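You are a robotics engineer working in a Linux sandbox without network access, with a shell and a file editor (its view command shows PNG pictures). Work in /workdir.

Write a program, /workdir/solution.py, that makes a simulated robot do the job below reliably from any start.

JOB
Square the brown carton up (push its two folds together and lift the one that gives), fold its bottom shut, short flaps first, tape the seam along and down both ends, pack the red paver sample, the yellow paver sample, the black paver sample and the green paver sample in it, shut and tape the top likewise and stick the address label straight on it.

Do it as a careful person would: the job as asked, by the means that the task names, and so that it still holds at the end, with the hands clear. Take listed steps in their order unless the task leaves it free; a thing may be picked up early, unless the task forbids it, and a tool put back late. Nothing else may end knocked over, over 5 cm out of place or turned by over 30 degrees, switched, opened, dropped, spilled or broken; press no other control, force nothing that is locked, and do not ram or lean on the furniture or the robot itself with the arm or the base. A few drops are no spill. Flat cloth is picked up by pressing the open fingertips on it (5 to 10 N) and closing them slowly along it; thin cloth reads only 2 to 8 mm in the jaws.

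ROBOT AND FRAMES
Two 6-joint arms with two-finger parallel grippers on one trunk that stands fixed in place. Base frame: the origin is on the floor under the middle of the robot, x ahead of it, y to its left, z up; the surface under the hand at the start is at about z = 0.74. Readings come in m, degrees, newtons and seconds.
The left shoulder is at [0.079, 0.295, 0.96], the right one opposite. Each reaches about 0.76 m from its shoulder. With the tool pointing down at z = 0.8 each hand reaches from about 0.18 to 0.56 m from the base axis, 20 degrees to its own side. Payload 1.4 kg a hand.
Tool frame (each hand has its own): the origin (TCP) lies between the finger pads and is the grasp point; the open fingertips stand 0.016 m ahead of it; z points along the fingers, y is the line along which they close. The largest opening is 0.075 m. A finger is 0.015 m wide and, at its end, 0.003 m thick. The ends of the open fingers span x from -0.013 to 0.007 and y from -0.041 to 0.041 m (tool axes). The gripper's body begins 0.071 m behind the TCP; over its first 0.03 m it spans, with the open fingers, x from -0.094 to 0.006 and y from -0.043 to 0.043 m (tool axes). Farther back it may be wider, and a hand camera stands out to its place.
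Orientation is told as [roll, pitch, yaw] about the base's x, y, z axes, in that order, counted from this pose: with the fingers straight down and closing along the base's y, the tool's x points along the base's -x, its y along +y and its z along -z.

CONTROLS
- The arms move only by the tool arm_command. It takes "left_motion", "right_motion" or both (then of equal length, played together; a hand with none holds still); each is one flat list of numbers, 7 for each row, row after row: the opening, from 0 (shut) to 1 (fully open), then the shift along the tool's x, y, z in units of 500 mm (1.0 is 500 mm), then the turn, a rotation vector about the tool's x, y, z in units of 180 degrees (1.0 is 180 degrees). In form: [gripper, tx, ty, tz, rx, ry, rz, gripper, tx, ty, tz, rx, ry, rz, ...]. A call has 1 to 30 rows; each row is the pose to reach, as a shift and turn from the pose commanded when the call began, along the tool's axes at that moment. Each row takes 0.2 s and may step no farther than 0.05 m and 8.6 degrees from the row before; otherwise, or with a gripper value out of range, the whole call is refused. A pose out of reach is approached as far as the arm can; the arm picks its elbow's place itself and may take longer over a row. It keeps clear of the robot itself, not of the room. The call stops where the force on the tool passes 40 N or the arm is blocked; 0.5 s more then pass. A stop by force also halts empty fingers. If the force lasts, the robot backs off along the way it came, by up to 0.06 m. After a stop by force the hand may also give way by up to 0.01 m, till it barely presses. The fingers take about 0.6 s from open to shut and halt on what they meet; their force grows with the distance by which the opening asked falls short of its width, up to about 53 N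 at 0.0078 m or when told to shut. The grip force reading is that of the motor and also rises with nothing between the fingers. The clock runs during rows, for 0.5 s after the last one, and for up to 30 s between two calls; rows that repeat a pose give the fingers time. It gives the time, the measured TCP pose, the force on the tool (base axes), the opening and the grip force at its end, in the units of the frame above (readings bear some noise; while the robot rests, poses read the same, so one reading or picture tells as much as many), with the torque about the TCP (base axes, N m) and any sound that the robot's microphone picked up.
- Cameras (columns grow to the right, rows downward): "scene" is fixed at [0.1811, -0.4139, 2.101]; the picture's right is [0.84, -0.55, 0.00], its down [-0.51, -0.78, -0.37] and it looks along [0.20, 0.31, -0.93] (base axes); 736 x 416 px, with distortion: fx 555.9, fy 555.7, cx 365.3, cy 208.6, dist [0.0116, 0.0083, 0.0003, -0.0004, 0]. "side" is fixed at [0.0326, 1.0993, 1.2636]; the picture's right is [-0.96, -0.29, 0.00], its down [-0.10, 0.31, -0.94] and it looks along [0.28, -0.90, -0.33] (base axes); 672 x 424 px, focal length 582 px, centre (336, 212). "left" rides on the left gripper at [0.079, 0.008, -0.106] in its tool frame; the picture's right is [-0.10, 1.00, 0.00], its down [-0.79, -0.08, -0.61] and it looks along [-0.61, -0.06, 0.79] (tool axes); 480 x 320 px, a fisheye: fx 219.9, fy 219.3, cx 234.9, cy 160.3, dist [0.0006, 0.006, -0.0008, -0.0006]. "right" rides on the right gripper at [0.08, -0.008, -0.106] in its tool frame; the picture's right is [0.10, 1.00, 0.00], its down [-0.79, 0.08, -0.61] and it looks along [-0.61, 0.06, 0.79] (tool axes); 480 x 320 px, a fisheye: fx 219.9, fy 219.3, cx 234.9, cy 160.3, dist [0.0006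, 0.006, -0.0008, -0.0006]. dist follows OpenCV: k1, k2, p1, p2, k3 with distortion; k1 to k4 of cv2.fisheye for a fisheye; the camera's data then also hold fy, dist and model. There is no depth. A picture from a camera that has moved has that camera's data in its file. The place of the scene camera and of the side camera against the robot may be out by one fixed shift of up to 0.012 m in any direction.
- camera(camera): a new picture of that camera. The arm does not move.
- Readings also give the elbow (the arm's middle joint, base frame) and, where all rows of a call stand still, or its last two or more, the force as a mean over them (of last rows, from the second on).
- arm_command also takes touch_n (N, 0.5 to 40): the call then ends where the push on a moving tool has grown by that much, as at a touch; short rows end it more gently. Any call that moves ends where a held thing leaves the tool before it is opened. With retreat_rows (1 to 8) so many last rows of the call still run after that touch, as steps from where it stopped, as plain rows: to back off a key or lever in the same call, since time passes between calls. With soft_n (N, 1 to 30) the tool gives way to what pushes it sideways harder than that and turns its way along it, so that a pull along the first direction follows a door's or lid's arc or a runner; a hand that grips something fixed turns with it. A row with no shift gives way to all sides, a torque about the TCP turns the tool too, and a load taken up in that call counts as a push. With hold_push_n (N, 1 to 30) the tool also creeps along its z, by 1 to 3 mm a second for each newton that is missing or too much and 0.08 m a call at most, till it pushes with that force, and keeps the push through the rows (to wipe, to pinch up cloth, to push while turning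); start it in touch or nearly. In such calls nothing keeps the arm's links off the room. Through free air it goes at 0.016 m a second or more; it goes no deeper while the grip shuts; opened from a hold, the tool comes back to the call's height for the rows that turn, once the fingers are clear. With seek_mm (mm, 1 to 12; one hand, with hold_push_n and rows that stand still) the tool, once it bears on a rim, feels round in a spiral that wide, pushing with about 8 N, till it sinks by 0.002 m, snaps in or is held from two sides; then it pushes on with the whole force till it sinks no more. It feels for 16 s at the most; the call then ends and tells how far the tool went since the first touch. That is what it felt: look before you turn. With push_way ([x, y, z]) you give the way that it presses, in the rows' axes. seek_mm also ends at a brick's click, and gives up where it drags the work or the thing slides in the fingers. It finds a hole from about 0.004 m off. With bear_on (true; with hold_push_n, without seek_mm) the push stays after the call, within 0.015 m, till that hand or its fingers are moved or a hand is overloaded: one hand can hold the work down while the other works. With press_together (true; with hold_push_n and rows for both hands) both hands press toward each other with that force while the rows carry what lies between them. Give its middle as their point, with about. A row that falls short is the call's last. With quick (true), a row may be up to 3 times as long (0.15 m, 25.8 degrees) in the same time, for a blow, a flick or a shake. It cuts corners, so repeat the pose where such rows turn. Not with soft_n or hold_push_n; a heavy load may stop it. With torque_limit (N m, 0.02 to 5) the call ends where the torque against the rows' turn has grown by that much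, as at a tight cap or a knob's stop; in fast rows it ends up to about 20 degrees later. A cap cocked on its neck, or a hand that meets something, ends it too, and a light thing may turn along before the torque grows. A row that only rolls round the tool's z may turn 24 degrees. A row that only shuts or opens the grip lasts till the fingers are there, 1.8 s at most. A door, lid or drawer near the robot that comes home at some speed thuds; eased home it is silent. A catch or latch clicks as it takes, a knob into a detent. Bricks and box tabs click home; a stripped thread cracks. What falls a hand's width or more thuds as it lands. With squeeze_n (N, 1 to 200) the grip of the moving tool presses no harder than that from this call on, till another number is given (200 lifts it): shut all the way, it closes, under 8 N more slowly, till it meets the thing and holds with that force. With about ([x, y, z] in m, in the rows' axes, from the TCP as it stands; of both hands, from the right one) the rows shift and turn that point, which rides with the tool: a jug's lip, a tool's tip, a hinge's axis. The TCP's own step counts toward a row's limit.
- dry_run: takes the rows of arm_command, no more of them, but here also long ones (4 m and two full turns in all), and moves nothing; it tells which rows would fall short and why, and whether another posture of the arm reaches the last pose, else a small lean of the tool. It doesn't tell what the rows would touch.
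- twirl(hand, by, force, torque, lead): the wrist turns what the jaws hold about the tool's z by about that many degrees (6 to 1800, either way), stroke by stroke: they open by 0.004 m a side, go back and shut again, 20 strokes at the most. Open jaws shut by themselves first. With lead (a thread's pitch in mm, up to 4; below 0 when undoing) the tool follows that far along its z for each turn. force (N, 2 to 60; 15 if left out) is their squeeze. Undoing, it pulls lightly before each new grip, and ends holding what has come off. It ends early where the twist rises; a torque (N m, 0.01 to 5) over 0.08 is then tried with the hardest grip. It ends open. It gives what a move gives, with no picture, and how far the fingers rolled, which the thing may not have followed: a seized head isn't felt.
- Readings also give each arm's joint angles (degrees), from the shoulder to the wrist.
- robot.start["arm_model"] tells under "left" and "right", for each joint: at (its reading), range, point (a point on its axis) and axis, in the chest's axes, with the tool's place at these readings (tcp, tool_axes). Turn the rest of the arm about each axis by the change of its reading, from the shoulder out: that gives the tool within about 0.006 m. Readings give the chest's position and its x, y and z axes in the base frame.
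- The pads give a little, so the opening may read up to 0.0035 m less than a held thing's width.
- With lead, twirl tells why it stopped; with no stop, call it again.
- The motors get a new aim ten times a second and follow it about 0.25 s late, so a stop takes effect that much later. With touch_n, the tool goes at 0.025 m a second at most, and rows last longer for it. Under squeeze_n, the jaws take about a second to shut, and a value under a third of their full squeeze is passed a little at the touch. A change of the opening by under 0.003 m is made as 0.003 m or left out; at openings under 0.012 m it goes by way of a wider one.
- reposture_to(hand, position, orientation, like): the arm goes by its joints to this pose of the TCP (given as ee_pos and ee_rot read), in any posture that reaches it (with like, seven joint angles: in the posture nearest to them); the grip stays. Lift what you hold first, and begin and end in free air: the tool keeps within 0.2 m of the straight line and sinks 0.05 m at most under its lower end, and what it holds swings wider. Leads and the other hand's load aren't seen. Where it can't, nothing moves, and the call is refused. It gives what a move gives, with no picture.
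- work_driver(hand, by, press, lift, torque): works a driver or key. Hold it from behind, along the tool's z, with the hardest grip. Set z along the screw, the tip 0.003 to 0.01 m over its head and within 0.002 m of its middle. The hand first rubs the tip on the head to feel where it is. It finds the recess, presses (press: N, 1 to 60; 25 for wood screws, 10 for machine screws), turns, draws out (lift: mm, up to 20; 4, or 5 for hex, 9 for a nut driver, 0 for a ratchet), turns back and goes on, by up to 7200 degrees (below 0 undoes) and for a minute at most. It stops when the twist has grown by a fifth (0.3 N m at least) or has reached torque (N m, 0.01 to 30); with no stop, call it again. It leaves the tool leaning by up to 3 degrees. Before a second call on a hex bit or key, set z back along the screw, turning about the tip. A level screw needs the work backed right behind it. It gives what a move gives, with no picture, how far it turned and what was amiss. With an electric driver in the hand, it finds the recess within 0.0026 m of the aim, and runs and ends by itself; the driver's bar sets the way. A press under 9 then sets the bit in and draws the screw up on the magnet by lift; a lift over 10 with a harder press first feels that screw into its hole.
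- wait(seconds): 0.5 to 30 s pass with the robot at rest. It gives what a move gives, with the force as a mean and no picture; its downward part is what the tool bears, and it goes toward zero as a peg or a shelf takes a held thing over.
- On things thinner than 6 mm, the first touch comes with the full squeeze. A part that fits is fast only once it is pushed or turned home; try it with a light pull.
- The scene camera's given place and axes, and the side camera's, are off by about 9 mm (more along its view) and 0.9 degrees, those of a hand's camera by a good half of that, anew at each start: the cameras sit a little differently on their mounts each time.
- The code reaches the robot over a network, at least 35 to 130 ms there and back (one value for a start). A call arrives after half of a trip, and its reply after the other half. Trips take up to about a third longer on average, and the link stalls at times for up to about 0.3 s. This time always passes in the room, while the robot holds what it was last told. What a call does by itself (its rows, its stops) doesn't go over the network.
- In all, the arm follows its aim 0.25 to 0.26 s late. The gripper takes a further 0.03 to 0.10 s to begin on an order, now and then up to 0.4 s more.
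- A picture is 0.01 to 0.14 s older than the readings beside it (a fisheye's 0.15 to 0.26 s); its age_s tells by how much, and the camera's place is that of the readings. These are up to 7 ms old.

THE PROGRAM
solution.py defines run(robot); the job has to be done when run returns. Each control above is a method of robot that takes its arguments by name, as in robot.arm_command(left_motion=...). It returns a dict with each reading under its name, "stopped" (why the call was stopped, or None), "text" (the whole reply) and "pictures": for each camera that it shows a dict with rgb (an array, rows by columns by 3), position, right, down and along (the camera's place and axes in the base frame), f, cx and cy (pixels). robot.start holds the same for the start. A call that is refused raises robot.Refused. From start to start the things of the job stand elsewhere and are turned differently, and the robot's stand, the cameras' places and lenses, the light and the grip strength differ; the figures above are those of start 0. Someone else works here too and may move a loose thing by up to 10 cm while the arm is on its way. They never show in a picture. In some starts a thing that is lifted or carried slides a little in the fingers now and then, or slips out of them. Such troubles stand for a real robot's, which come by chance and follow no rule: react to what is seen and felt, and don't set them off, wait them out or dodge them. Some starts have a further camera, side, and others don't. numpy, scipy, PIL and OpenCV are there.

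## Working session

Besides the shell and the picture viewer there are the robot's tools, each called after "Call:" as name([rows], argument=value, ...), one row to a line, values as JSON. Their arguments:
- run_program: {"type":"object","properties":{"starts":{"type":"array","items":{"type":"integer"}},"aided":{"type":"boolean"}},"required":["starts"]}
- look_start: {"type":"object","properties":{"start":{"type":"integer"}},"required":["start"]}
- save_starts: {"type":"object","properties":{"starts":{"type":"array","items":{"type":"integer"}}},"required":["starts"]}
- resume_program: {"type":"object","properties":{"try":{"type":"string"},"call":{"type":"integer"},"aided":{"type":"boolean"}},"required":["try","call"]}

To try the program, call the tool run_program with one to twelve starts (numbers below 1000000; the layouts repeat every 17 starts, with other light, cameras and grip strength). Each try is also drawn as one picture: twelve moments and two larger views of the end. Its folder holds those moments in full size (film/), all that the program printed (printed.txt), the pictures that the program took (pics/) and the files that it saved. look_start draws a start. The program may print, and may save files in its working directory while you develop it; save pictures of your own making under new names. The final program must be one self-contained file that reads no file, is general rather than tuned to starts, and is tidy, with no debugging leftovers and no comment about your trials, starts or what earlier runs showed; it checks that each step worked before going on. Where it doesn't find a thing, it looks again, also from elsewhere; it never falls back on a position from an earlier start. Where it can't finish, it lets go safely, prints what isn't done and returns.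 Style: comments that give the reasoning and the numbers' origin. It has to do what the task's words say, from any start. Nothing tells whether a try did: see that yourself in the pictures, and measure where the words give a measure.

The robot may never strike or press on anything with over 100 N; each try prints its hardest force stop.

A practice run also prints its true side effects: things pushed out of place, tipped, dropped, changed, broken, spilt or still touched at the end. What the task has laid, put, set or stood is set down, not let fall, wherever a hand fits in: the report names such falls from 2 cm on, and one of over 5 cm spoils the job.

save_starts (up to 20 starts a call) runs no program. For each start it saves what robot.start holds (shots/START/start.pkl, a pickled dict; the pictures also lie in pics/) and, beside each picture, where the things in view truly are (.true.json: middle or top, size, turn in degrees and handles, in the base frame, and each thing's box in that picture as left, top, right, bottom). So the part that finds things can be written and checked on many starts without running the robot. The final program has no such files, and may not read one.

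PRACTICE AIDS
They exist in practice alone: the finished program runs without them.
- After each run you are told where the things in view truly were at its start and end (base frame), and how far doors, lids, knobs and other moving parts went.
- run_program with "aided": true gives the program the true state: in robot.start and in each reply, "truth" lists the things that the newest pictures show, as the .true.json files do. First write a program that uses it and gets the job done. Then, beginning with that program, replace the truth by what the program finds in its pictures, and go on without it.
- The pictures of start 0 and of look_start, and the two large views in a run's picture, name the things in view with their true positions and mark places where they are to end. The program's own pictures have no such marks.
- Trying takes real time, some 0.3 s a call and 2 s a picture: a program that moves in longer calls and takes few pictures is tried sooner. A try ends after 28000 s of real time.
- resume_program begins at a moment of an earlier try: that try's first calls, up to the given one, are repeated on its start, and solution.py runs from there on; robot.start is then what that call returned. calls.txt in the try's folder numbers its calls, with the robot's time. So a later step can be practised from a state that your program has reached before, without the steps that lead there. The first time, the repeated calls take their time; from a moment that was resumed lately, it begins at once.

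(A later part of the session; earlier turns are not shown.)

```bash
cd /workdir; for s in 60 53 51; do python dev/show.py 073_start$s "STEP 2" 32; done
```

```text
/workdir/runs/073_start60
[54|99] === STEP 2 square the carton up
[55|99] SEE carton True (0.408 -0.028 -90) err[-2, -3]), 0, 'tilt', 0) share 1.00
[56|105] slide_carton:464 l e[-3 0 -3] F[1 -1 1]
[57|110] slide_carton:464 r e[-2 3 -1] F[-1 1 -2]
[60|110] SEE carton True (0.407 -0.027 -90) err[-3, -2]), 0, 'tilt', 0) share 0.98
[61|115] slide_carton:467 l e[0 0 0] F[1 -1 1] r e[0 0 0] F[2 -4 3] STOP stopped in row 20 (left hand): the force on the tool passed its limit at 40 N (the reading
[62|117] slide_carton:469 l e[-4 3 -5] F[1 -1 -1] r e[0 0 0] F[1 0 -1]
[63|117] SEE carton True (0.407 -0.027 -90) err[-3, -2]), 0, 'tilt', 0) share 1.00
[64|119] slide_carton:464 l e[-5 2 -7] F[0 -1 -2]
[65|121] slide_carton:464 r e[0 0 -3] F[0 -1 0]
[68|121] SEE carton True (0.407 -0.027 -89) err[-3, -2]), 1, 'tilt', 0) share 0.99
[69|124] slide_carton:467 l e[0 0 0] F[0 0 1] r e[0 0 0] F[0 1 0] STOP stopped in row 7 (right hand): the force on the tool passed its limit at 40 N (the reading
[70|125] slide_carton:469 l e[-1 1 -1] F[1 0 0] r e[-2 0 -3] F[0 -1 -2]
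[71|125] SEE carton True (0.407 -0.027 -90) err[-3, -2]), 0, 'tilt', 0) share 1.00
[72|127] slide_carton:464 l e[2 0 3] F[-2 1 0]
[73|129] slide_carton:464 r e[-2 -2 -1] F[0 0 1]
[76|129] SEE carton True (0.407 -0.028 -89) err[-3, -3]), 1, 'tilt', 0) share 0.98
[77|134] slide_carton:467 l e[0 0 0] F[0 0 3] w0.1 r e[0 0 0] F[1 -3 3] STOP stopped in row 19 (left hand): the force on the tool passed its limit at 41 N (the reading
[78|136] slide_carton:469 l e[-2 1 -2] F[0 0 -2] r e[0 0 -2] F[0 0 -1]
[79|136] SEE carton True (0.407 -0.028 -90) err[-3, -3]), 0, 'tilt', 0) share 1.00
[80|138] slide_carton:464 l e[-5 1 -4] F[0 0 -1]
[81|140] slide_carton:464 r e[-2 2 -5] F[0 0 -2]
[84|140] SEE carton True (0.407 -0.028 -90) err[-3, -3]), 0, 'tilt', 0) share 0.99
[85|144] slide_carton:467 l e[0 0 0] F[0 1 3] r e[0 0 0] F[0 -3 3] STOP stopped in row 12 (right hand): the force on the tool passed its limit at 40 N (the readin
[86|145] slide_carton:469 l e[0 1 -4] F[2 0 -2] r e[0 0 0] F[0 -2 0]
[87|145] SEE carton True (0.407 -0.028 -90) err[-3, -3]), 0, 'tilt', 0) share 1.00
[88|147] slide_carton:464 l e[-3 0 -3] F[0 0 -1]
[89|149] slide_carton:464 r e[-2 2 -1] F[-3 2 1]
[92|149] SEE carton True (0.407 -0.027 -90) err[-3, -2]), 0, 'tilt', 0) share 0.99
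[93|154] slide_carton:467 l e[0 0 0] F[1 0 3] w0.1 r e[0 0 0] F[2 -4 3] STOP stopped in row 19 (left hand): the force on the tool passed its limit at 41 N (the reading
[94|156] slide_carton:469 l e[-2 1 -1] F[1 0 -1] r e[0 0 -3] F[1 -1 -1]
[95|156] SEE carton True (0.407 -0.028 -90) err[-3, -3]), 0, 'tilt', 0) share 1.00
/workdir/runs/073_start53
[98|167] === STEP 2 square the carton up
[99|167] SEE carton True (0.392 -0.166 -66) err[-3, -2]), 0, 'tilt', 0) share 0.99
[100|173] slide_carton:464 l e[-2 0 1] F[-1 2 0]
[101|176] slide_carton:464 r e[0 0 1] F[0 2 1]
[104|176] SEE carton True (0.393 -0.167 -66) err[-2, -3]), 0, 'tilt', 0) share 0.99
[105|179] slide_carton:467 l e[0 0 0] F[2 -1 0] r e[0 0 0] F[-3 3 0] STOP stopped in row 9 (left hand): the force on the tool passed its limit at 40 N (the readings
[106|181] slide_carton:469 l e[-2 2 -2] F[1 -1 -1] r e[-2 1 -6] F[0 0 -1]
[107|181] SEE carton True (0.393 -0.166 -66) err[-2, -2]), 0, 'tilt', 0) share 0.99
[108|183] slide_carton:464 l e[-3 5 -6] F[0 -1 0]
[109|184] slide_carton:464 r e[0 0 3] F[-3 2 1]
[112|184] SEE carton True (0.393 -0.167 -66) err[-2, -3]), 0, 'tilt', 0) share 0.99
[113|187] slide_carton:467 l e[0 0 0] F[2 -1 0] r e[0 0 0] F[-5 4 0] STOP stopped in row 8 (left hand): the force on the tool passed its limit at 40 N (the readings
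[114|188] slide_carton:469 l e[-2 2 -4] F[1 1 -2] r e[-3 1 -8] F[1 -1 -1]
[115|188] SEE carton True (0.392 -0.166 -66) err[-3, -2]), 0, 'tilt', 0) share 0.99
[116|190] slide_carton:464 l e[-1 3 -1] F[0 0 0]
[117|191] slide_carton:464 r e[0 0 3] F[-1 0 1]
[120|191] SEE carton True (0.394 -0.167 -66) err[-1, -3]), 0, 'tilt', 0) share 0.99
[121|194] slide_carton:467 l e[0 0 0] F[2 -2 0] r e[0 0 0] F[-5 3 1] STOP stopped in row 8 (left hand): the force on the tool passed its limit at 40 N (the readings
[122|196] slide_carton:469 l e[-4 4 -3] F[0 0 0] r e[-3 1 -6] F[4 -2 -1]
[123|196] SEE carton True (0.393 -0.166 -66) err[-2, -2]), 0, 'tilt', 0) share 0.99
[124|198] slide_carton:464 l e[-3 3 0] F[1 1 1]
[125|199] slide_carton:464 r e[1 -1 4] F[-4 3 1]
[128|199] SEE carton True (0.393 -0.167 -66) err[-2, -3]), 0, 'tilt', 0) share 0.98
[129|202] slide_carton:467 l e[0 0 0] F[2 -2 0] r e[0 0 0] F[-5 3 1] STOP stopped in row 8 (left hand): the force on the tool passed its limit at 40 N (the readings
[130|203] slide_carton:469 l e[-3 4 -2] F[1 0 -1] r e[-2 1 -8] F[2 -1 0]
[131|203] SEE carton True (0.393 -0.167 -66) err[-2, -3]), 0, 'tilt', 0) share 0.99
[132|205] slide_carton:464 l e[-3 2 4] F[0 1 1]
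[133|206] slide_carton:464 r e[-2 1 -4] F[2 0 0]
[136|206] SEE carton True (0.392 -0.166 -66) err[-3, -2]), 0, 'tilt', 0) share 0.98
[137|209] slide_carton:467 l e[0 0 0] F[0 0 1] r e[0 0 0] F[-5 4 2] STOP stopped in row 8 (left hand): the force on the tool passed its limit at 40 N (the readings
[138|210] slide_carton:469 l e[-2 2 -2] F[1 0 -1] r e[-3 1 -9] F[1 0 -2]
[139|210] SEE carton True (0.393 -0.167 -66) err[-2, -3]), 0, 'tilt', 0) share 0.99
/workdir/runs/073_start51
[75|132] === STEP 2 square the carton up
[76|132] SEE carton True (0.521 -0.103 -108) err[0, -2]), 1, 'tilt', 0) share 0.99
[77|140] slide_carton:464 l e[5 -3 4] F[1 -1 0]
[78|144] slide_carton:464 r e[-4 3 -2] F[2 -1 0]
[81|144] SEE carton True (0.523 -0.102 -109) err[2, -1]), 0, 'tilt', 0) share 0.96
[82|151] slide_carton:467 l e[40 43 -3] F[5 10 6] r e[-46 58 -3] F[-8 0 14]
[83|153] slide_carton:468 l e[3 5 -6] F[2 -2 0] r e[0 4 1] F[0 0 1]
[84|155] slide_carton:469 l e[1 4 -5] F[4 -2 -1] r e[0 3 -3] F[2 0 -1]
[85|155] SEE carton True (0.466 -0.133 -84) err[0, -2]), 1, 'tilt', 0) share 0.96
[86|157] slide_carton:464 l e[-3 4 -9] F[0 0 -3]
[87|159] slide_carton:464 r e[3 0 4] F[-2 0 2]
[90|159] SEE carton True (0.466 -0.133 -84) err[0, -2]), 1, 'tilt', 0) share 0.98
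[91|164] slide_carton:467 l e[10 19 -4] F[1 6 7] r e[-15 22 -2] F[-6 2 3]
[92|166] slide_carton:468 l e[3 5 -7] F[2 -1 -2] r e[2 1 5] F[-3 2 1]
[93|167] slide_carton:469 l e[1 5 -7] F[4 -1 -1] r e[0 2 -5] F[5 -2 -1]
[94|167] SEE carton True (0.463 -0.148 -83) err[0, -2]), 1, 'tilt', 0) share 0.97
[95|170] slide_carton:464 l e[1 1 4] F[-3 1 1]
[96|171] slide_carton:464 r e[-4 1 -10] F[1 -1 -3]
[99|171] SEE carton True (0.464 -0.147 -83) err[1, -1]), 1, 'tilt', 0) share 0.98
[100|176] slide_carton:467 l e[11 18 -4] F[2 8 8] r e[-13 20 -2] F[1 -1 3]
[101|178] slide_carton:468 l e[3 4 -7] F[2 0 -2] r e[-2 3 5] F[-3 1 1]
[102|179] slide_carton:469 l e[0 3 -6] F[1 0 -2] r e[-3 4 -5] F[1 0 -1]
[103|179] SEE carton True (0.460 -0.148 -83) err[-1, -2]), 1, 'tilt', 0) share 0.99
[104|181] slide_carton:464 l e[2 3 -6] F[5 -2 -2]
[105|182] slide_carton:464 r e[-5 2 -10] F[4 -2 -2]
[108|182] SEE carton True (0.462 -0.148 -84) err[1, -2]), 0, 'tilt', 0) share 0.98
[109|187] slide_carton:467 l e[8 16 -3] F[-1 7 6] r e[-14 19 -2] F[-2 0 1]
[110|189] slide_carton:468 l e[2 2 -7] F[1 0 -2] r e[-1 1 4] F[0 0 2]
[111|190] slide_carton:469 l e[0 4 -6] F[4 0 -1] r e[-1 1 -4] F[2 -1 0]
[112|190] SEE carton True (0.457 -0.151 -83) err[-1, -2]), 0, 'tilt', 0) share 0.99
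[113|192] slide_carton:464 l e[-3 5 -11] F[0 0 -3]
[114|194] slide_carton:464 r e[-5 2 -10] F[3 -2 -2]
```

```bash
cd /workdir; grep -E "^(105|113) " runs/073_start53/trace.txt | cut -c1-1300; echo; grep -E "^(61|69) " runs/073_start60/trace.txt | cut -c1-1300; grep -E "^(101) " runs/073_start53/trace.txt | cut -c1-1300
```

```text
105 arm_command {} time_s: 179.4; left_ee_pos: [0.3275, -0.0448, 0.7586]; left_ee_rot: [-41.6, -1.0, 38.5]; left_ft_force: [2.0, -1.0, 0.3]; left_ft_torque: [-0.23, -0.1, 0.07]; left_grip_width: 0.0; left_grasp_force: 0.1; left_joint angles: [45.1, 37.0, 0.0, 133.4, -32.0, 86.5, 84.6]; left_elbow: [0.1861, 0.173, 1.1708]; right_ee_pos: [0.4991, -0.4308, 0.7633]; right_ee_rot: [25.1, -22.4, -6.1]; right_ft_force: [-3.1, 2.6, 0.4]; right_ft_torque: [0.02, 0.05, -0.02]; right_grip_width: 0.0; right_grasp_force: 40.4; right_joint angles: [-25.6, 52.1, 0.0, 82.7, 32.8, 59.0, -21.2]; right_elbow: [0.266, -0.3991, 1.1222]; left joints allow a turn about the tool's z of: [210.0, -30.0]; right joints allow a turn about the tool's z of: [140.0, -90.0]; chest position: [-0.0, 0.0003, 0.96]; chest axes: [[1.0, 0.0, 0.0], [0.0, 1.0, 0.0], [0.0, 0.0, 1.0]]; stops so far: 1, the hardest at 40 N; stopped in row 9 (left hand): the force on the tool passed its limit at 40 N (the readings are from after the stop); the commanded pose is now the measured one
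113 arm_command {} time_s: 186.8; left_ee_pos: [0.3269, -0.04, 0.7586]; left_ee_rot: [-41.6, -1.8, 38.9]; left_ft_force: [1.9, -1.1, 0.0]; left_ft_torque: [0.01, 0.08, -0.04]; left_grip_width: 0.0; left_grasp_force: 0.1; left_joint angles: [45.0, 36.5, 0.0, 134.5, -32.5, 87.3, 84.3]; left_elbow: [0.1849, 0.1748, 1.1721]; right_ee_pos: [0.5011, -0.4324, 0.7665]; right_ee_rot: [25.4, -22.3, -5.8]; right_ft_force: [-5.0, 4.1, 0.5]; right_ft_torque: [-0.06, 0.05, -0.07]; right_grip_width: 0.0; right_grasp_force: 40.4; right_joint angles: [-25.8, 52.7, 0.0, 81.0, 34.5, 58.6, -21.8]; right_elbow: [0.267, -0.4001, 1.12]; left joints allow a turn about the tool's z of: [210.0, -30.0]; right joints allow a turn about the tool's z of: [140.0, -90.0]; chest position: [-0.0, 0.0003, 0.96]; chest axes: [[1.0, 0.0, 0.0], [0.0, 1.0, 0.0], [0.0, 0.0, 1.0]]; stops so far: 2, the hardest at 40 N; stopped in row 8 (left hand): the force on the tool passed its limit at 40 N (the readings are from after the stop); the commanded pose is now the measured one

61 arm_command {} time_s: 115.0; left_ee_pos: [0.3998, 0.1069, 0.7531]; left_ee_rot: [-20.7, -4.2, 60.0]; left_ft_force: [1.4, -0.6, 0.9]; left_ft_torque: [0.1, 0.01, 0.02]; left_grip_width: 0.0; left_grasp_force: 0.0; left_joint angles: [23.9, 31.7, 0.0, 126.0, 1.2, 91.8, 82.9]; left_elbow: [0.2047, 0.2351, 1.185]; right_ee_pos: [0.3993, -0.3043, 0.7537]; right_ee_rot: [32.7, -9.1, -26.0]; right_ft_force: [1.6, -3.6, 2.7]; right_ft_torque: [0.06, 0.12, 0.03]; right_grip_width: 0.0; right_grasp_force: 37.4; right_joint angles: [-16.5, 34.5, 0.0, 124.5, 6.2, 59.3, 11.0]; right_elbow: [0.223, -0.348, 1.178]; left joints allow a turn about the tool's z of: [210.0, -30.0]; right joints allow a turn about the tool's z of: [110.0, -130.0]; chest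 position: [-0.0001, -0.0002, 0.9598]; chest axes: [[1.0, 0.0, 0.0001], [0.0, 1.0, 0.0], [-0.0001, 0.0, 1.0]]; stops so far: 1, the hardest at 40 N; stopped in row 20 (left hand): the force on the tool passed its limit at 40 N (the readings are from after the stop); the commanded pose is now the measured one
69 arm_command {} time_s: 123.7; left_ee_pos: [0.3955, 0.1143, 0.751]; left_ee_rot: [-27.3, 2.2, 59.5]; left_ft_force: [-0.5, 0.4, 0.9]; left_ft_torque: [0.04, -0.07, 0.07]; left_grip_width: 0.0; left_grasp_force: 0.0; left_joint angles: [19.5, 31.7, 0.0, 133.4, -11.7, 83.0, 81.2]; left_elbow: [0.21, 0.2469, 1.1849]; right_ee_pos: [0.3969, -0.3095, 0.7556]; right_ee_rot: [32.6, -28.7, -20.2]; right_ft_force: [0.2, 1.1, 0.4]; right_ft_torque: [0.06, -0.02, 0.03]; right_grip_width: 0.0; right_grasp_force: 0.1; right_joint angles: [-16.7, 28.7, 0.0, 140.0, -19.2, 59.1, 3.6]; right_elbow: [0.1999, -0.3422, 1.192]; left joints allow a turn about the tool's z of: [210.0, -30.0]; right joints allow a turn about the tool's z of: [120.0, -120.0]; chest position: [-0.0001, -0.0001, 0.9598]; chest axes: [[1.0, 0.0, 0.0001], [0.0, 1.0, 0.0], [-0.0001, 0.0, 1.0]]; stops so far: 2, the hardest at 40 N; stopped in row 7 (right hand): the force on the tool passed its limit at 40 N (the readings are from after the stop); the commanded pose is now the measured one
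101 arm_command {} time_s: 176.4; left_ee_pos: [0.3269, -0.0433, 0.8097]; left_ee_rot: [-43.2, -1.8, 38.0]; left_ft_force: [-1.5, 0.3, 0.3]; left_ft_torque: [-0.03, 0.04, -0.05]; left_grip_width: 0.0; left_grasp_force: 44.7; left_joint angles: [45.0, 25.8, 0.0, 134.9, -23.8, 86.5, 83.7]; left_elbow: [0.1551, 0.2049, 1.198]; right_ee_pos: [0.5044, -0.4352, 0.8154]; right_ee_rot: [25.6, -22.5, -5.1]; right_ft_force: [-0.5, 1.5, 0.8]; right_ft_torque: [-0.05, -0.06, -0.05]; right_grip_width: 0.0; right_grasp_force: 39.7; right_joint angles: [-26.0, 48.8, 0.0, 76.0, 43.8, 58.2, -22.8]; right_elbow: [0.2572, -0.3959, 1.1339]; right joints allow a turn about the tool's z of: [140.0, -90.0]; chest position: [-0.0, 0.0003, 0.96]; chest axes: [[1.0, 0.0, 0.0], [0.0, 1.0, 0.0], [0.0, 0.0, 1.0]]
```

```bash
cd /workdir; cat dev/kin.py; cat dev/dry.py; cat dev/dryall.sh
```

```text
import numpy as np
from scipy.spatial.transform import Rotation as Rot

X, Y, Z = np.eye(3)
DOWN = np.diag([-1.0, 1.0, -1.0])   # tool axes at roll = pitch = yaw = 0


def vec(*a):
    return np.array(a, float)


def unit(v):
    return np.asarray(v, float) / np.linalg.norm(v)


def rot(axis, deg):
    x, y, z = unit(axis)
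    K = np.array([[0, -z, y], [z, 0, -x], [-y, x, 0]])
    a = np.radians(deg)
    return np.eye(3) + np.sin(a) * K + (1 - np.cos(a)) * K @ K


def spin(i, deg):
    """Turns about the i-th axis, for any number of angles."""
    a, j, k = np.radians(deg), (i + 1) % 3, (i + 2) % 3
    R = np.zeros(np.shape(a) + (3, 3))
    R[..., i, i], R[..., j, j], R[..., k, k], R[..., k, j], R[..., j, k] = 1, np.cos(a), np.cos(a), np.sin(a), -np.sin(a)
    return R


def rotvec(R):
    return Rot.from_matrix(R).as_rotvec()


def from_rotvec(w):
    return Rot.from_rotvec(w).as_matrix()


def rpy_to_R(rpy):
    return Rot.from_euler('xyz', rpy, degrees=True).as_matrix() @ DOWN


def R_to_rpy(R):
    return Rot.from_matrix(R @ DOWN).as_euler('xyz', degrees=True)


def wrap(deg, period=360.0):
    return (deg + period / 2) % period - period / 2


class Pose:
    def __init__(self, p=(0, 0, 0), R=np.eye(3)):
        self.p, self.R = np.array(p, float), np.array(R, float)

    def __matmul__(self, o):
        if isinstance(o, Pose):
            return Pose(self.p + self.R @ o.p, self.R @ o.R)
        return np.asarray(o, float) @ self.R.T + self.p

    def inv(self):
        return Pose(-self.R.T @ self.p, self.R.T)

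    def shifted(self, *d):
        return Pose(self.p + np.ravel(d), self.R)

    def along(self, *d):
        return Pose(self.p + self.R @ np.ravel(d), self.R)

    def turned(self, axis, deg, about=None):
        R = rot(axis, deg)
        c = self.p if about is None else np.asarray(about, float)
        return Pose(c + R @ (self.p - c), R @ self.R)

    def toward(self, o, t):
        return Pose(self.p + t * (o.p - self.p), from_rotvec(t * rotvec(o.R @ self.R.T)) @ self.R)

    def gap(self, o):
        return np.linalg.norm(o.p - self.p), np.degrees(np.linalg.norm(rotvec(o.R @ self.R.T)))

    def __repr__(self):
        return '(%.4f %.4f %.4f | %.1f %.1f %.1f)' % (*self.p, *R_to_rpy(self.R))


class Kinematics:
    """Closed-form model of one arm; the lengths are those of robot.start['arm_model']."""
    SHOULDER, UPPER, FORE, FORE_UP, WRIST, HAND, HAND_X = 0.02, 0.264, 0.245, 0.06, 0.074, 0.1663, 0.044
    LOW = vec(-148, -88, 2, -88, 2, -118)
    HIGH = vec(173, 118, 175, 88, 178, 118)

    def __init__(self, side):
        self.s = -1.0 if side == 'left' else 1.0    # the left arm's readings are mirrored
        self.base = vec(0.06, -0.3 * self.s, 0.96)

    def chain(self, q):
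        """For any number of postures: the tool's place and axes, and a point and the axis of every joint."""
        s, q = self.s, np.moveaxis(np.asarray(q, float), -1, 0)
        R1 = spin(2, s * q[0])
        R2 = R1 @ spin(1, q[1])
        R3 = R2 @ spin(1, q[2] - 90)
        R4 = R3 @ spin(1, q[3])
        R5 = R4 @ spin(2, -s * (q[4] - 90))
        R6 = R5 @ spin(0, s * q[5]) @ spin(1, 90.0)
        p2 = self.base + R1[..., 0] * self.SHOULDER
        p3 = p2 + R2[..., 2] * self.UPPER
        p4 = p3 + R3 @ vec(self.FORE, 0, self.FORE_UP)
        p5 = p4 + R4[..., 0] * self.WRIST
        points = np.stack([self.base + 0 * p2, p2, p3, p4, p5, p5], -2)
        axes = np.stack([s * R1[..., 2], R1[..., 1], R1[..., 1], R1[..., 1], -s * R4[..., 2], s * R5[..., 0]], -2)
        return p5 + R6 @ vec(self.HAND_X, 0, self.HAND), R6, points, axes

    def frames(self, q):
        p, R, points, axes = self.chain(q)
        return Pose(p, R), points, axes

    def forward(self, q):
        return self.frames(q)[0]

    def jacobian(self, q):
        tool, points, axes = self.frames(q)
        return np.vstack([np.cross(axes, tool.p - points).T, axes.T])

    def inverse(self, T):
        """Joint angles (elbow up), or None where the wrist is out of reach; limits are not applied."""
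        s = self.s
        w = T @ vec(-self.HAND_X, 0, -self.HAND) - self.base
        a1 = np.degrees(np.arctan2(w[1], w[0]))
        R1 = rot(Z, a1)
        z = R1.T @ T.R[:, 2]
        a5 = np.degrees(np.arcsin(np.clip(z[1], -1, 1)))
        pitch = np.degrees(np.arctan2(-z[2], z[0]))
        pitch = wrap(pitch - 45) + 45
        R5 = R1 @ rot(Y, pitch) @ rot(Z, a5)
        y = R5.T @ T.R[:, 1]
        a6 = np.degrees(np.arctan2(y[2], y[1]))
        r = np.hypot(w[0], w[1]) - self.SHOULDER - self.WRIST * np.cos(np.radians(pitch))
        h = w[2] + self.WRIST * np.sin(np.radians(pitch))
        fore = np.hypot(self.FORE, self.FORE_UP)
        d = np.hypot(r, h)
        c = (d * d - self.UPPER ** 2 - fore ** 2) / (2 * self.UPPER * fore)
        if abs(c) > 1:
            return None
        bend = np.arccos(c)
        q2 = np.degrees(np.arctan2(r, h) - np.arctan2(fore * np.sin(bend), self.UPPER + fore * c))
        q3 = np.degrees(bend + np.arctan2(self.FORE_UP, self.FORE))
        return vec(s * a1, q2, q3, pitch + 90 - q2 - q3, 90 - s * a5, s * a6)

    def room(self, q):
        """Degrees to the nearest joint limit or to the stretched elbow, where the arm has no lift."""
        return np.minimum(np.minimum(q - self.LOW, self.HIGH - q).min(-1), 0.6 * (q[..., 2] - 22))

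    def margin(self, T):
        q = self.inverse(T)
        return -99.0 if q is None else self.room(q)
"""Offline run of the whole job on the known layouts with a perfect robot and perfect sight."""
import sys, pickle, time, traceback; sys.path.insert(0, '/workdir/dev')
import job, dbg
from job import *
from fake import Fake
LAY = pickle.load(open('/workdir/dev/layouts.pkl', 'rb'))
GUESS = {9: (0.24, 0.72), 13: (0.24, 0.72), 14: (0.31, 0.78), 15: (0.21, 0.68), 16: (0.25, 0.72)}
class Pic:
    free = np.ones((2, 2), np.float32); colour = np.zeros((2, 2, 3), np.float32)
    def sample(self, im, P): return np.zeros(P.shape[:-1])
class Bot(Fake):
    def reply(self, **kw):
        r = super().reply(**kw)
        for s in self.T:
            if self.w[s] < 1e-6 and getattr(self, 'job', None):
                f = sys._getframe(1); name = None
                while f:
                    if f.f_code.co_name == 'take' and f.f_locals['arm'].side == s: name = f.f_locals['name']
                    f = f.f_back
                a = getattr(self.job.rig, s); name = name or (a in self.job.held and self.job.held[a][0])
                if name: r[s + '_grip_width'] = 0.022 if name == 'gun' else 0.045
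        return r
    def sync(self): pass
    def arm_command(self, **kw):
        self.rig = None; r = super().arm_command(**kw); r['heard'] = 'rip snap'; return r
def nocarry(a, Q, fixed):
    C, r = body_balls(a, Q); n = len(hand_balls(0))
    g = np.where((r < 0.01) | ((np.arange(len(r)) >= n) & (r < 0.04)), 1, C[..., 2] - TABLE + 0.01 - r).min()
    return min(g, *(min(from_block(np.c_[c, r], T, h).min() for c in C) for T, h in fixed))
t8 = np.linspace(0, 1, 8)[:, None]
def links(a, q):
    T, P, A = a.kin.frames(q); p = [P[2], P[3], P[4], T @ vec(-0.044, 0, -0.07), T.p]
    return np.array([a + t8 * (b - a) for a, b in zip(p, p[1:])])
OK = np.array([[148, 142, 140, 133], [142, 138, 131, 131], [140, 131, 115, 92], [133, 131, 92, 45]]) / 1000
def guard(a, b): return (np.linalg.norm(a[:, None, :, None] - b[None, :, None], axis=-1).min((2, 3)) - OK).min()
def watch(j, bot):
    rig, move = j.rig, j.rig.move; bot.seen = []
    def spy(paths, **kw):
        r = move(paths, **kw)
        f = sys._getframe(1)
        while f and (not f.f_code.co_filename.endswith('job.py') or f.f_code.co_name in ('travel', 'park', 'release', 'lay')): f = f.f_back
        if f and hasattr(j, 'wall'):
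            fixed = j.blocks('box', 'carton', 'gun', *PAVERS, *['label'] * (f.f_code.co_name == 'label')) + [PLATFORM]
            n = max(map(len, paths.values())); idx = sorted({*range(0, n, 2), n - 1})
            Q = {a: np.array([a.joints_for(paths[a][min(i, len(paths[a]) - 1)] if a in paths else a.goal) for i in idx]) for a in rig.arms}
            B = [body_balls(a, Q[a]) for a in rig.arms]
            gap = min(between(*[np.c_[C[i], r] for C, r in B]) for i in range(len(idx)))
            if len(paths) == 2 or 1: gap = min(gap, 0.012 + min(guard(*[links(a, Q[a][i]) for a in rig.arms]) for i in range(len(idx))))
            bot.seen.append((f'{f.f_code.co_name}:{f.f_lineno}', {a.side: int(a.kin.room(Q[a]).min()) for a in paths}, gap, bot.t, min(nocarry(a, Q[a], fixed) for a in paths)))
        for a in rig.arms: a.q = a.joints_for(a.goal)
        return r
    rig.move = spy
class Dry(Job):
    def look(self, *a): return [Pic()]
    def find(self, name, *a):
        return True
    def see_tube(self, F, corner, *a): return F, corner
    def see_box(self, flaps, *a, corner=None): return corner or 0
    def survey(self):
        T, lim = LAY[self.lay]; self.edge, self.wall = lim or GUESS[self.lay]; p = list(PAVERS)
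        self.at['gun'] = on_table(0.53, -0.57, 10).along(0.1415, -0.051, 0)
        for t in T:
            x, y = t['centre'][:2]
            if t['name'] == 'paver sample': self.at[p.pop(0)] = on_table(x, y, t['yaw'] + 90)
            if t['name'] == 'address label': self.at['label'] = on_table(x, y, t['yaw'] + 90)
            if t['name'] == 'brown carton': self.at['carton'] = on_table(x, y, t['yaw'])
            if t['name'] == 'red tape gun': self.at['gun'] = on_table(x, y, t['yaw']).along(0.1415, -0.051, 0)
        self.rig.park()
job.fit = lambda pictures, kind, shape, guess, extra=(), **k: Fit(guess, [e[0] for e in extra], 1, 1)
def dry(lay, verbose=True):
    bot = Bot(pickle.load(open('/workdir/shots/9/start.pkl', 'rb'))); j = Dry(bot); j.lay = lay; bot.job, bot.rig = j, j.rig; t0 = time.time(); err = ''; watch(j, bot)
    try:
        for name, step in j.steps(): step()
    except Failed as e: err = 'FAILED %s %s: %s' % (name, [f'{f.name}:{f.lineno}' for f in traceback.extract_tb(e.__traceback__) if f.filename.endswith('job.py')], e)
    except Exception: err = traceback.format_exc()[-700:]
    f = lambda T: '(%.2f %.2f %.0f)' % (*T.p[:2], yaw_of(T))
    bad = {}
    for n, m, gap, t, g in bot.seen:
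        for k, v, lim in [(s[0], v, 10) for s, v in m.items()] + [('gap', int(gap * 1000), 20), ('fix', int(g * 1000), 10)]:
            if v < lim: bad[n + k] = min(v, bad.get(n + k, 99))
    print(lay, f(j.spot), f(j.flat_spot), hasattr(j, 'gun_spot') and f(j.gun_spot), 't', round(bot.t), 'cpu', round(time.time() - t0), 'puts', sum(l[0].startswith('put') for l in bot.seen) // 4, 'nudges', sum(l[0].startswith('nudge') for l in bot.seen), 'slides', sum(l[0].startswith('slide') for l in bot.seen), ' '.join(f'{k}={v}' for k, v in bad.items()), err, flush=True)
    return bot, j
if __name__ == '__main__':
    for lay in map(int, sys.argv[1:]): dry(lay)
cd /workdir/dev; export OMP_NUM_THREADS=1 OPENBLAS_NUM_THREADS=1; echo ${@:-0 1 2 3 4 5 6 7 8 9 10 11 12 13 14 15 16} | tr ' ' '\n' | xargs -P2 -n1 python dry.py 2>&1 | sort -n
```

```bash
cd /workdir; grep -n "def slide_carton" -A48 dev/job_v1.py; ls runs | tail -60 | tr '\n' ' '; for d in runs/062_*; do echo $d; grep -E "slide_carton|SEE carton" $d/log.txt | sed -E 's/ +/ /g; s/\[ /[/g; s/slide_carton/sc/; s/ w0.0//g; s/\(.err., array\(/err/' | cut -c1-130 | tail -n +2 | head -12; done | head -120
```

```text
385:    def slide_carton(self):
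386-        """Carry the flat carton to its spot between two fingertips, at the folds or, where those are out of reach, at the flaps' edges."""
387-        rig, arms = self.rig, self.rig.arms
388-        pairs = ([((vec(-0.11, y, 0), X), (vec(0.26, y, 0), -X)) for y in (0, -0.07, 0.07)]
389-                 + [((vec(x, s * 0.124, 0), -s * Y), (vec(x, -s * 0.124, 0), s * Y)) for x in (0.075, 0.0, 0.15) for s in (1, -1)])
390-        styles = [(a, d, r) for a in (-60, -30, 0, 30, 60) for d in (48, 60, 75) for r in (-90, -45, 0, 45, 90)]
391-        for a in arms:
392-            a.opening = 0
393-        for _ in range(7):
394-            self.find('carton')
395-            d, turn = self.at['carton'].gap(self.flat_spot)
396-            if d < 0.015 and turn < 5:
397-                return
398-            way, blocks = self.carton_way(), self.blocks('carton')
399-
400-            def stride(arm, spot, style):
401-                """How many poses of the way the hand can follow, plus how easily; the tip's back corner is too slick to hold."""
402-                worst = 1
403-                for i, F in enumerate(way):
404-                    T, off = on_edge(arm, F, spot, style), F.R @ spot[1] * -0.018
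405-                    push = T.R.T @ F.R @ spot[1]
406-                    now = min(worst, 1 + 4 * push[0], 1 + 4 * push[2], (T.p[0] - self.edge) / 0.02)
407-                    if now < 0.5 or (now := min(now, ease(arm, [T, T.shifted(off), T.shifted(off + 0.055 * Z)], blocks, 14, 0.012))) < 0.5:
408-                        return i + 0.9 * worst * (i > 0)
409-                    worst = now
410-                return len(way) + 0.9 * worst
411-            reach = -1
412-            for pair in pairs:
413-                option = [(spot, *best(styles, lambda s: stride(a, spot, s))) for a, spot in zip(arms, pair)]
414-                if min(o[2] for o in option) > reach + 0.5:
415-                    plan, reach = option, min(o[2] for o in option)
416-                if reach > len(way):
417-                    break
418-            way = way[:int(reach)]
419-            if len(way) < 2:
420-                raise Failed('the hands cannot reach two edges of the flat carton')
421-
422-            def hands(F, out=0.0, f=0.0, up=0.0):
423-                poses = [on_edge(a, F, spot, style, out, f) for a, (spot, style, _) in zip(arms, plan)]
424-                return [T.shifted(0, 0, up) for T in poses] if up else poses
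425-            for a, T in zip(arms, hands(way[0], 0.018, up=0.05)):
426-                self.travel(a, T)
427-            if not self.find('carton', *arms) or self.at['carton'].gap(way[0])[0] > 0.008:
428-                continue
429-            rig.both(hands(way[0], 0.018), hands(way[0], 0.002), *[hands(F, 0, 5) for F in way], v=0.06, w=15)
430-            rig.both(hands(way[-1], 0.002), hands(way[-1], 0.018), hands(way[-1], 0.018, up=0.055), v=0.1)
431-            self.at['carton'] = way[-1]
432-        raise Failed('cannot slide the flat carton into reach')
433-
047_start9 048_start9 049_start9 050_start9 051_start9 052_start9 053_start9 054_start9 055_start9 056_start9 057_start9 058_start9 059_start9 060_start9 061_start17 061_start18 061_start19 061_start20 061_start21 061_start22 061_start23 061_start24 061_start25 061_start27 061_start28 061_start29 062_start34 062_start35 062_start36 062_start37 062_start38 062_start40 062_start42 062_start44 062_start46 062_start48 062_start49 062_start50 063_start40 064_start40 065_start40 066_start40 067_start40 068_start40 069_start40 070_start40 071_start40 072_start40 073_start51 073_start52 073_start53 073_start54 073_start56 073_start57 073_start58 073_start60 073_start62 073_start64 073_start66 073_start67 runs/062_start34
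[76|126] SEE carton True (0.520 -0.100 -108) None share 1.00
[77|134] sc:426 l e[3 -4 3] F[-2 0 0] 
[78|138] sc:426 r e[-6 2 -4] F[0 0 -1] 
[81|138] SEE carton True (0.521 -0.099 -108) err[0, 2]), 1, 'tilt', 0) share 0.99
[82|145] sc:429 l e[11 -29 9] F[1 0 -2] r e[-38 64 -3] F[-4 4 8] 
[83|147] sc:430 l e[-3 1 -5] F[0 0 -2] r e[1 2 -1] F[0 -1 -1] 
[84|147] SEE carton True (0.502 -0.116 -100) err[-2, 1]), 1, 'tilt', 0) share 0.96
[85|149] sc:426 l e[2 3 5] F[-4 4 1] 
[86|151] sc:426 r e[1 1 3] F[-1 0 2] 
[89|151] SEE carton True (0.504 -0.115 -101) err[0, 2]), 0, 'tilt', 0) share 0.98
[90|156] sc:429 l e[7 -27 8] F[0 -2 0] r e[-38 52 -3] F[-5 3 6] 
[91|158] sc:430 l e[-3 0 -6] F[0 -1 -1] r e[0 3 -3] F[1 -1 -1] 
runs/062_start35
[83|133] SEE carton True (0.453 -0.181 -90) err[-7, -6]), 0, 'tilt', 0) share 0.99
[84|141] sc:426 l e[-1 2 1] F[-2 2 1] 
[85|144] sc:426 r e[0 0 0] F[-1 1 0] 
[88|144] SEE carton True (0.453 -0.180 -90) err[-7, -5]), 0, 'tilt', 0) share 0.98
[89|149] sc:429 l e[5 -14 14] F[-1 1 2] r e[-28 29 -2] F[-1 0 2] 
[90|151] sc:430 l e[-5 2 -7] F[-1 0 -1] r e[-2 3 -7] F[8 -4 -1] 
[91|151] SEE carton True (0.448 -0.148 -91) err[-7, -5]), 0, 'tilt', 0) share 0.99
[92|153] sc:426 l e[-2 2 -7] F[0 -1 -2] 
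[93|155] sc:426 r e[-2 4 -6] F[2 0 -2] 
[96|155] SEE carton True (0.447 -0.148 -90) err[-8, -5]), 1, 'tilt', 0) share 0.98
[97|160] sc:429 l e[6 -16 20] F[-2 2 2] r e[-28 33 -2] F[-2 2 2] 
[98|162] sc:430 l e[-5 3 -8] F[-1 1 -2] r e[-4 4 -10] F[3 -2 -1] 
runs/062_start36
[97|165] SEE carton True (0.391 -0.168 -66) err[-4, -4]), 0, 'tilt', 0) share 1.00
[98|171] sc:426 l e[-3 1 -1] F[0 0 0] 
[99|174] sc:426 r e[2 -2 1] F[2 0 1] 
[102|174] SEE carton True (0.392 -0.168 -66) err[-3, -4]), 0, 'tilt', 0) share 0.99
[103|180] sc:429 l e[1 -20 18] F[-2 1 2] r e[-14 29 -1] F[0 -1 1] 
[104|182] sc:430 l e[-3 1 -5] F[-1 0 -1] r e[-1 3 -2] F[2 -2 -1] 
[105|182] SEE carton True (0.387 -0.146 -68) err[-4, -4]), -1, 'tilt', 0) share 1.00
[106|184] sc:426 l e[-3 1 -6] F[1 -1 -3] 
[107|185] sc:426 r e[-3 6 -10] F[3 -1 -1] 
[110|185] SEE carton True (0.387 -0.145 -68) err[-4, -3]), -1, 'tilt', 0) share 0.99
[111|187] sc:429 l e[0 0 0] F[0 0 1] r e[0 0 0] F[-3 3 1] STOP stopped in row 8 (left hand): the force on the tool passed its limi
[112|190] sc:430 l e[-7 3 -10] F[0 1 -1] r e[-4 0 -8] F[2 -1 -1] 
runs/062_start37
[97|167] SEE carton True (0.370 -0.112 -6) err[-7, 1]), 0, 'tilt', 0) share 1.00
[98|174] sc:426 l e[0 0 2] F[-3 1 0] 
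[99|179] sc:426 r e[-2 -2 -4] F[2 -1 -2] 
[102|179] SEE carton True (0.371 -0.112 -6) err[-6, 1]), 0, 'tilt', 0) share 1.00
[103|186] sc:429 l e[-6 3 3] F[-5 8 3] r e[6 -5 1] F[-1 -4 -2] 
[104|188] sc:430 l e[-2 1 -8] F[-2 2 -2] r e[2 0 0] F[2 -1 0] 
[105|188] SEE carton True (0.392 -0.070 -44) err[-7, 0]), 0, 'tilt', 0) share 1.00
[106|191] sc:426 l e[-2 1 -2] F[1 0 -2] 
[107|195] sc:426 r e[0 0 4] F[-2 1 0] 
[110|195] SEE carton True (0.392 -0.069 -43) err[-7, 1]), 1, 'tilt', 0) share 0.98
[112|204] sc:429 l e[-9 5 3] F[-2 7 2] r e[4 9 0] F[2 -4 0] 
[113|206] sc:430 l e[-2 1 -5] F[2 -1 -2] r e[-3 1 -2] F[0 -1 -1] 
runs/062_start38
[57|97] SEE carton True (0.412 -0.079 -66) err[-3, -4]), 1, 'tilt', 0) share 1.00
[58|102] sc:426 l e[-1 -2 2] F[-1 1 1] 
[59|107] sc:426 r e[2 1 5] F[-3 2 1] 
[62|107] SEE carton True (0.412 -0.080 -66) err[-3, -5]), 1, 'tilt', 0) share 0.99
[63|112] sc:429 l e[5 -20 15] F[-3 2 1] r e[-6 34 -2] F[2 1 1] 
[64|114] sc:430 l e[-2 -2 -6] F[2 0 -1] r e[1 1 -3] F[2 -2 -2] 
[65|114] SEE carton True (0.411 -0.073 -67) err[-3, -5]), 1, 'tilt', 0) share 1.00
[66|116] sc:426 l e[-2 4 -7] F[1 -1 -2] 
[67|117] sc:426 r e[0 7 5] F[-4 2 2] 
[70|117] SEE carton True (0.411 -0.072 -67) err[-3, -4]), 1, 'tilt', 0) share 0.99
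[71|122] sc:429 l e[8 -22 14] F[-3 2 2] r e[-7 37 -2] F[1 2 0] 
[72|125] sc:430 l e[-3 0 -3] F[0 0 -1] r e[-1 1 -4] F[0 0 0] 
runs/062_start40
[57|93] SEE carton True (0.494 -0.162 -110) err[-10, -3]), 0, 'tilt', 0) share 1.00
[58|100] sc:426 l e[-2 -5 5] F[4 -3 1] 
[59|104] sc:426 r e[-5 3 -7] F[0 0 -2] 
[62|104] SEE carton True (0.496 -0.159 -110) err[-8, 0]), 0, 'tilt', 0) share 0.99
[63|108] sc:429 l e[0 0 0] F[-6 4 1] r e[0 0 0] F[2 -1 0] STOP stopped in row 17 (right hand): the force on the tool passed its li
[64|110] sc:430 l e[0 0 0] F[-5 4 3] r e[0 0 0] F[4 -3 1] STOP stopped in row 8 (right hand): the force on the tool passed its lim
[65|110] SEE carton True (0.470 -0.129 -97) err[-9, -2]), 0, 'tilt', 0) share 1.00
[66|112] sc:426 l e[-1 3 -14] F[1 1 -1] 
[67|114] sc:426 r e[-4 4 -3] F[2 -2 -1] 
[70|114] SEE carton True (0.471 -0.127 -97) err[-8, 0]), 0, 'tilt', 0) share 0.98
[71|119] sc:429 l e[32 31 0] F[1 13 8] r e[-75 36 -2] F[-18 -6 22] 
[72|121] sc:430 l e[-1 4 -15] F[2 -1 -1] r e[-6 2 -6] F[4 -1 -1] 
runs/062_start42
[95|152] SEE carton True (0.509 -0.069 -90) err[-1, 6]), 0, 'tilt', 0) share 1.00
[96|159] sc:426 l e[-2 -3 3] F[-3 1 1] 
[97|163] sc:426 r e[-7 3 -11] F[2 0 -2] 
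[100|163] SEE carton True (0.509 -0.068 -90) err[-1, 7]), 0, 'tilt', 0) share 0.99
[101|167] sc:429 l e[2 -21 9] F[2 0 -2] r e[-15 26 -2] F[-2 1 2] 
[102|170] sc:430 l e[-2 -1 -3] F[2 0 -1] r e[1 1 -3] F[3 -2 0] 
[103|170] SEE carton True (0.495 -0.052 -88) err[-2, 4]), 0, 'tilt', 0) share 0.99
[104|172] sc:426 l e[0 2 4] F[-2 0 2] 
[105|173] sc:426 r e[-5 3 -9] F[0 0 -2] 
[108|173] SEE carton True (0.495 -0.050 -88) err[-2, 6]), 0, 'tilt', 0) share 0.99
[109|177] sc:429 l e[8 -17 7] F[1 1 -1] r e[-19 32 -2] F[-1 0 3] 
[110|180] sc:430 l e[-3 0 -4] F[2 0 -2] r e[0 1 -2] F[1 -1 -1] 
runs/062_start44
[78|128] SEE carton True (0.354 -0.137 -76) err[9, -7]), 0, 'tilt', 0) share 0.99
[79|134] sc:426 l e[-33 -54 98] F[0 -1 -2] 
[80|138] sc:426 r e[-3 4 -5] F[-1 1 -3] 
[83|138] SEE carton True (0.355 -0.136 -76) None share 0.99
[84|143] sc:429 l e[-36 -87 147] F[-3 3 0] r e[-37 36 -3] F[-5 1 6] 
[85|146] sc:430 l e[-37 -60 115] F[2 -3 -1] r e[0 4 -5] F[2 -1 -2] 
[86|146] SEE carton True (0.353 -0.126 -77) None share 1.00
[87|147] sc:426 l e[-29 -51 103] F[1 -1 0] 
[88|149] sc:426 r e[-3 5 -4] F[0 0 -1] 
[91|149] SEE carton True (0.353 -0.126 -78) None share 0.99
[92|155] sc:429 l e[-33 -93 145] F[-3 4 1] r e[-38 40 -3] F[-6 3 4] 
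[93|157] sc:430 l e[-38 -58 111] F[3 -3 0] r e[-2 2 -2] F[-2 2 -2] 
runs/062_start46
[97|161] SEE carton True (0.509 -0.065 -89) err[-1, 10]), 1, 'tilt', 0) share 1.00
[98|168] sc:426 l e[-3 -4 2] F[-1 0 2] 
[99|172] sc:426 r e[-5 1 -10] F[3 0 -3] 
[102|172] SEE carton True (0.509 -0.065 -89) err[-1, 10]), 1, 'tilt', 0) share 0.99
[103|176] sc:429 l e[2 -22 9] F[2 -1 -2] r e[-14 27 -1] F[0 0 1] 
[104|179] sc:430 l e[0 0 -1] F[1 0 0] r e[1 2 -1] F[3 -1 0] 
[105|179] SEE carton True (0.499 -0.045 -90) err[-2, 10]), 0, 'tilt', 0) share 1.00
[106|181] sc:426 l e[3 2 4] F[-2 0 1] 
[107|183] sc:426 r e[-4 3 -6] F[-1 0 -1] 
[110|183] SEE carton True (0.500 -0.044 -90) err[-1, 11]), 0, 'tilt', 0) share 0.99
[111|188] sc:429 l e[11 -17 8] F[1 0 -1] r e[-20 34 -1] F[-1 1 3] 
[112|190] sc:430 l e[-2 0 -1] F[2 -1 0] r e[-2 3 -3] F[1 0 -2] 
runs/062_start48
runs/062_start49
[114|198] SEE carton True (0.386 -0.213 -10) err[-5, 4]), 0, 'tilt', 0) share 0.99
```

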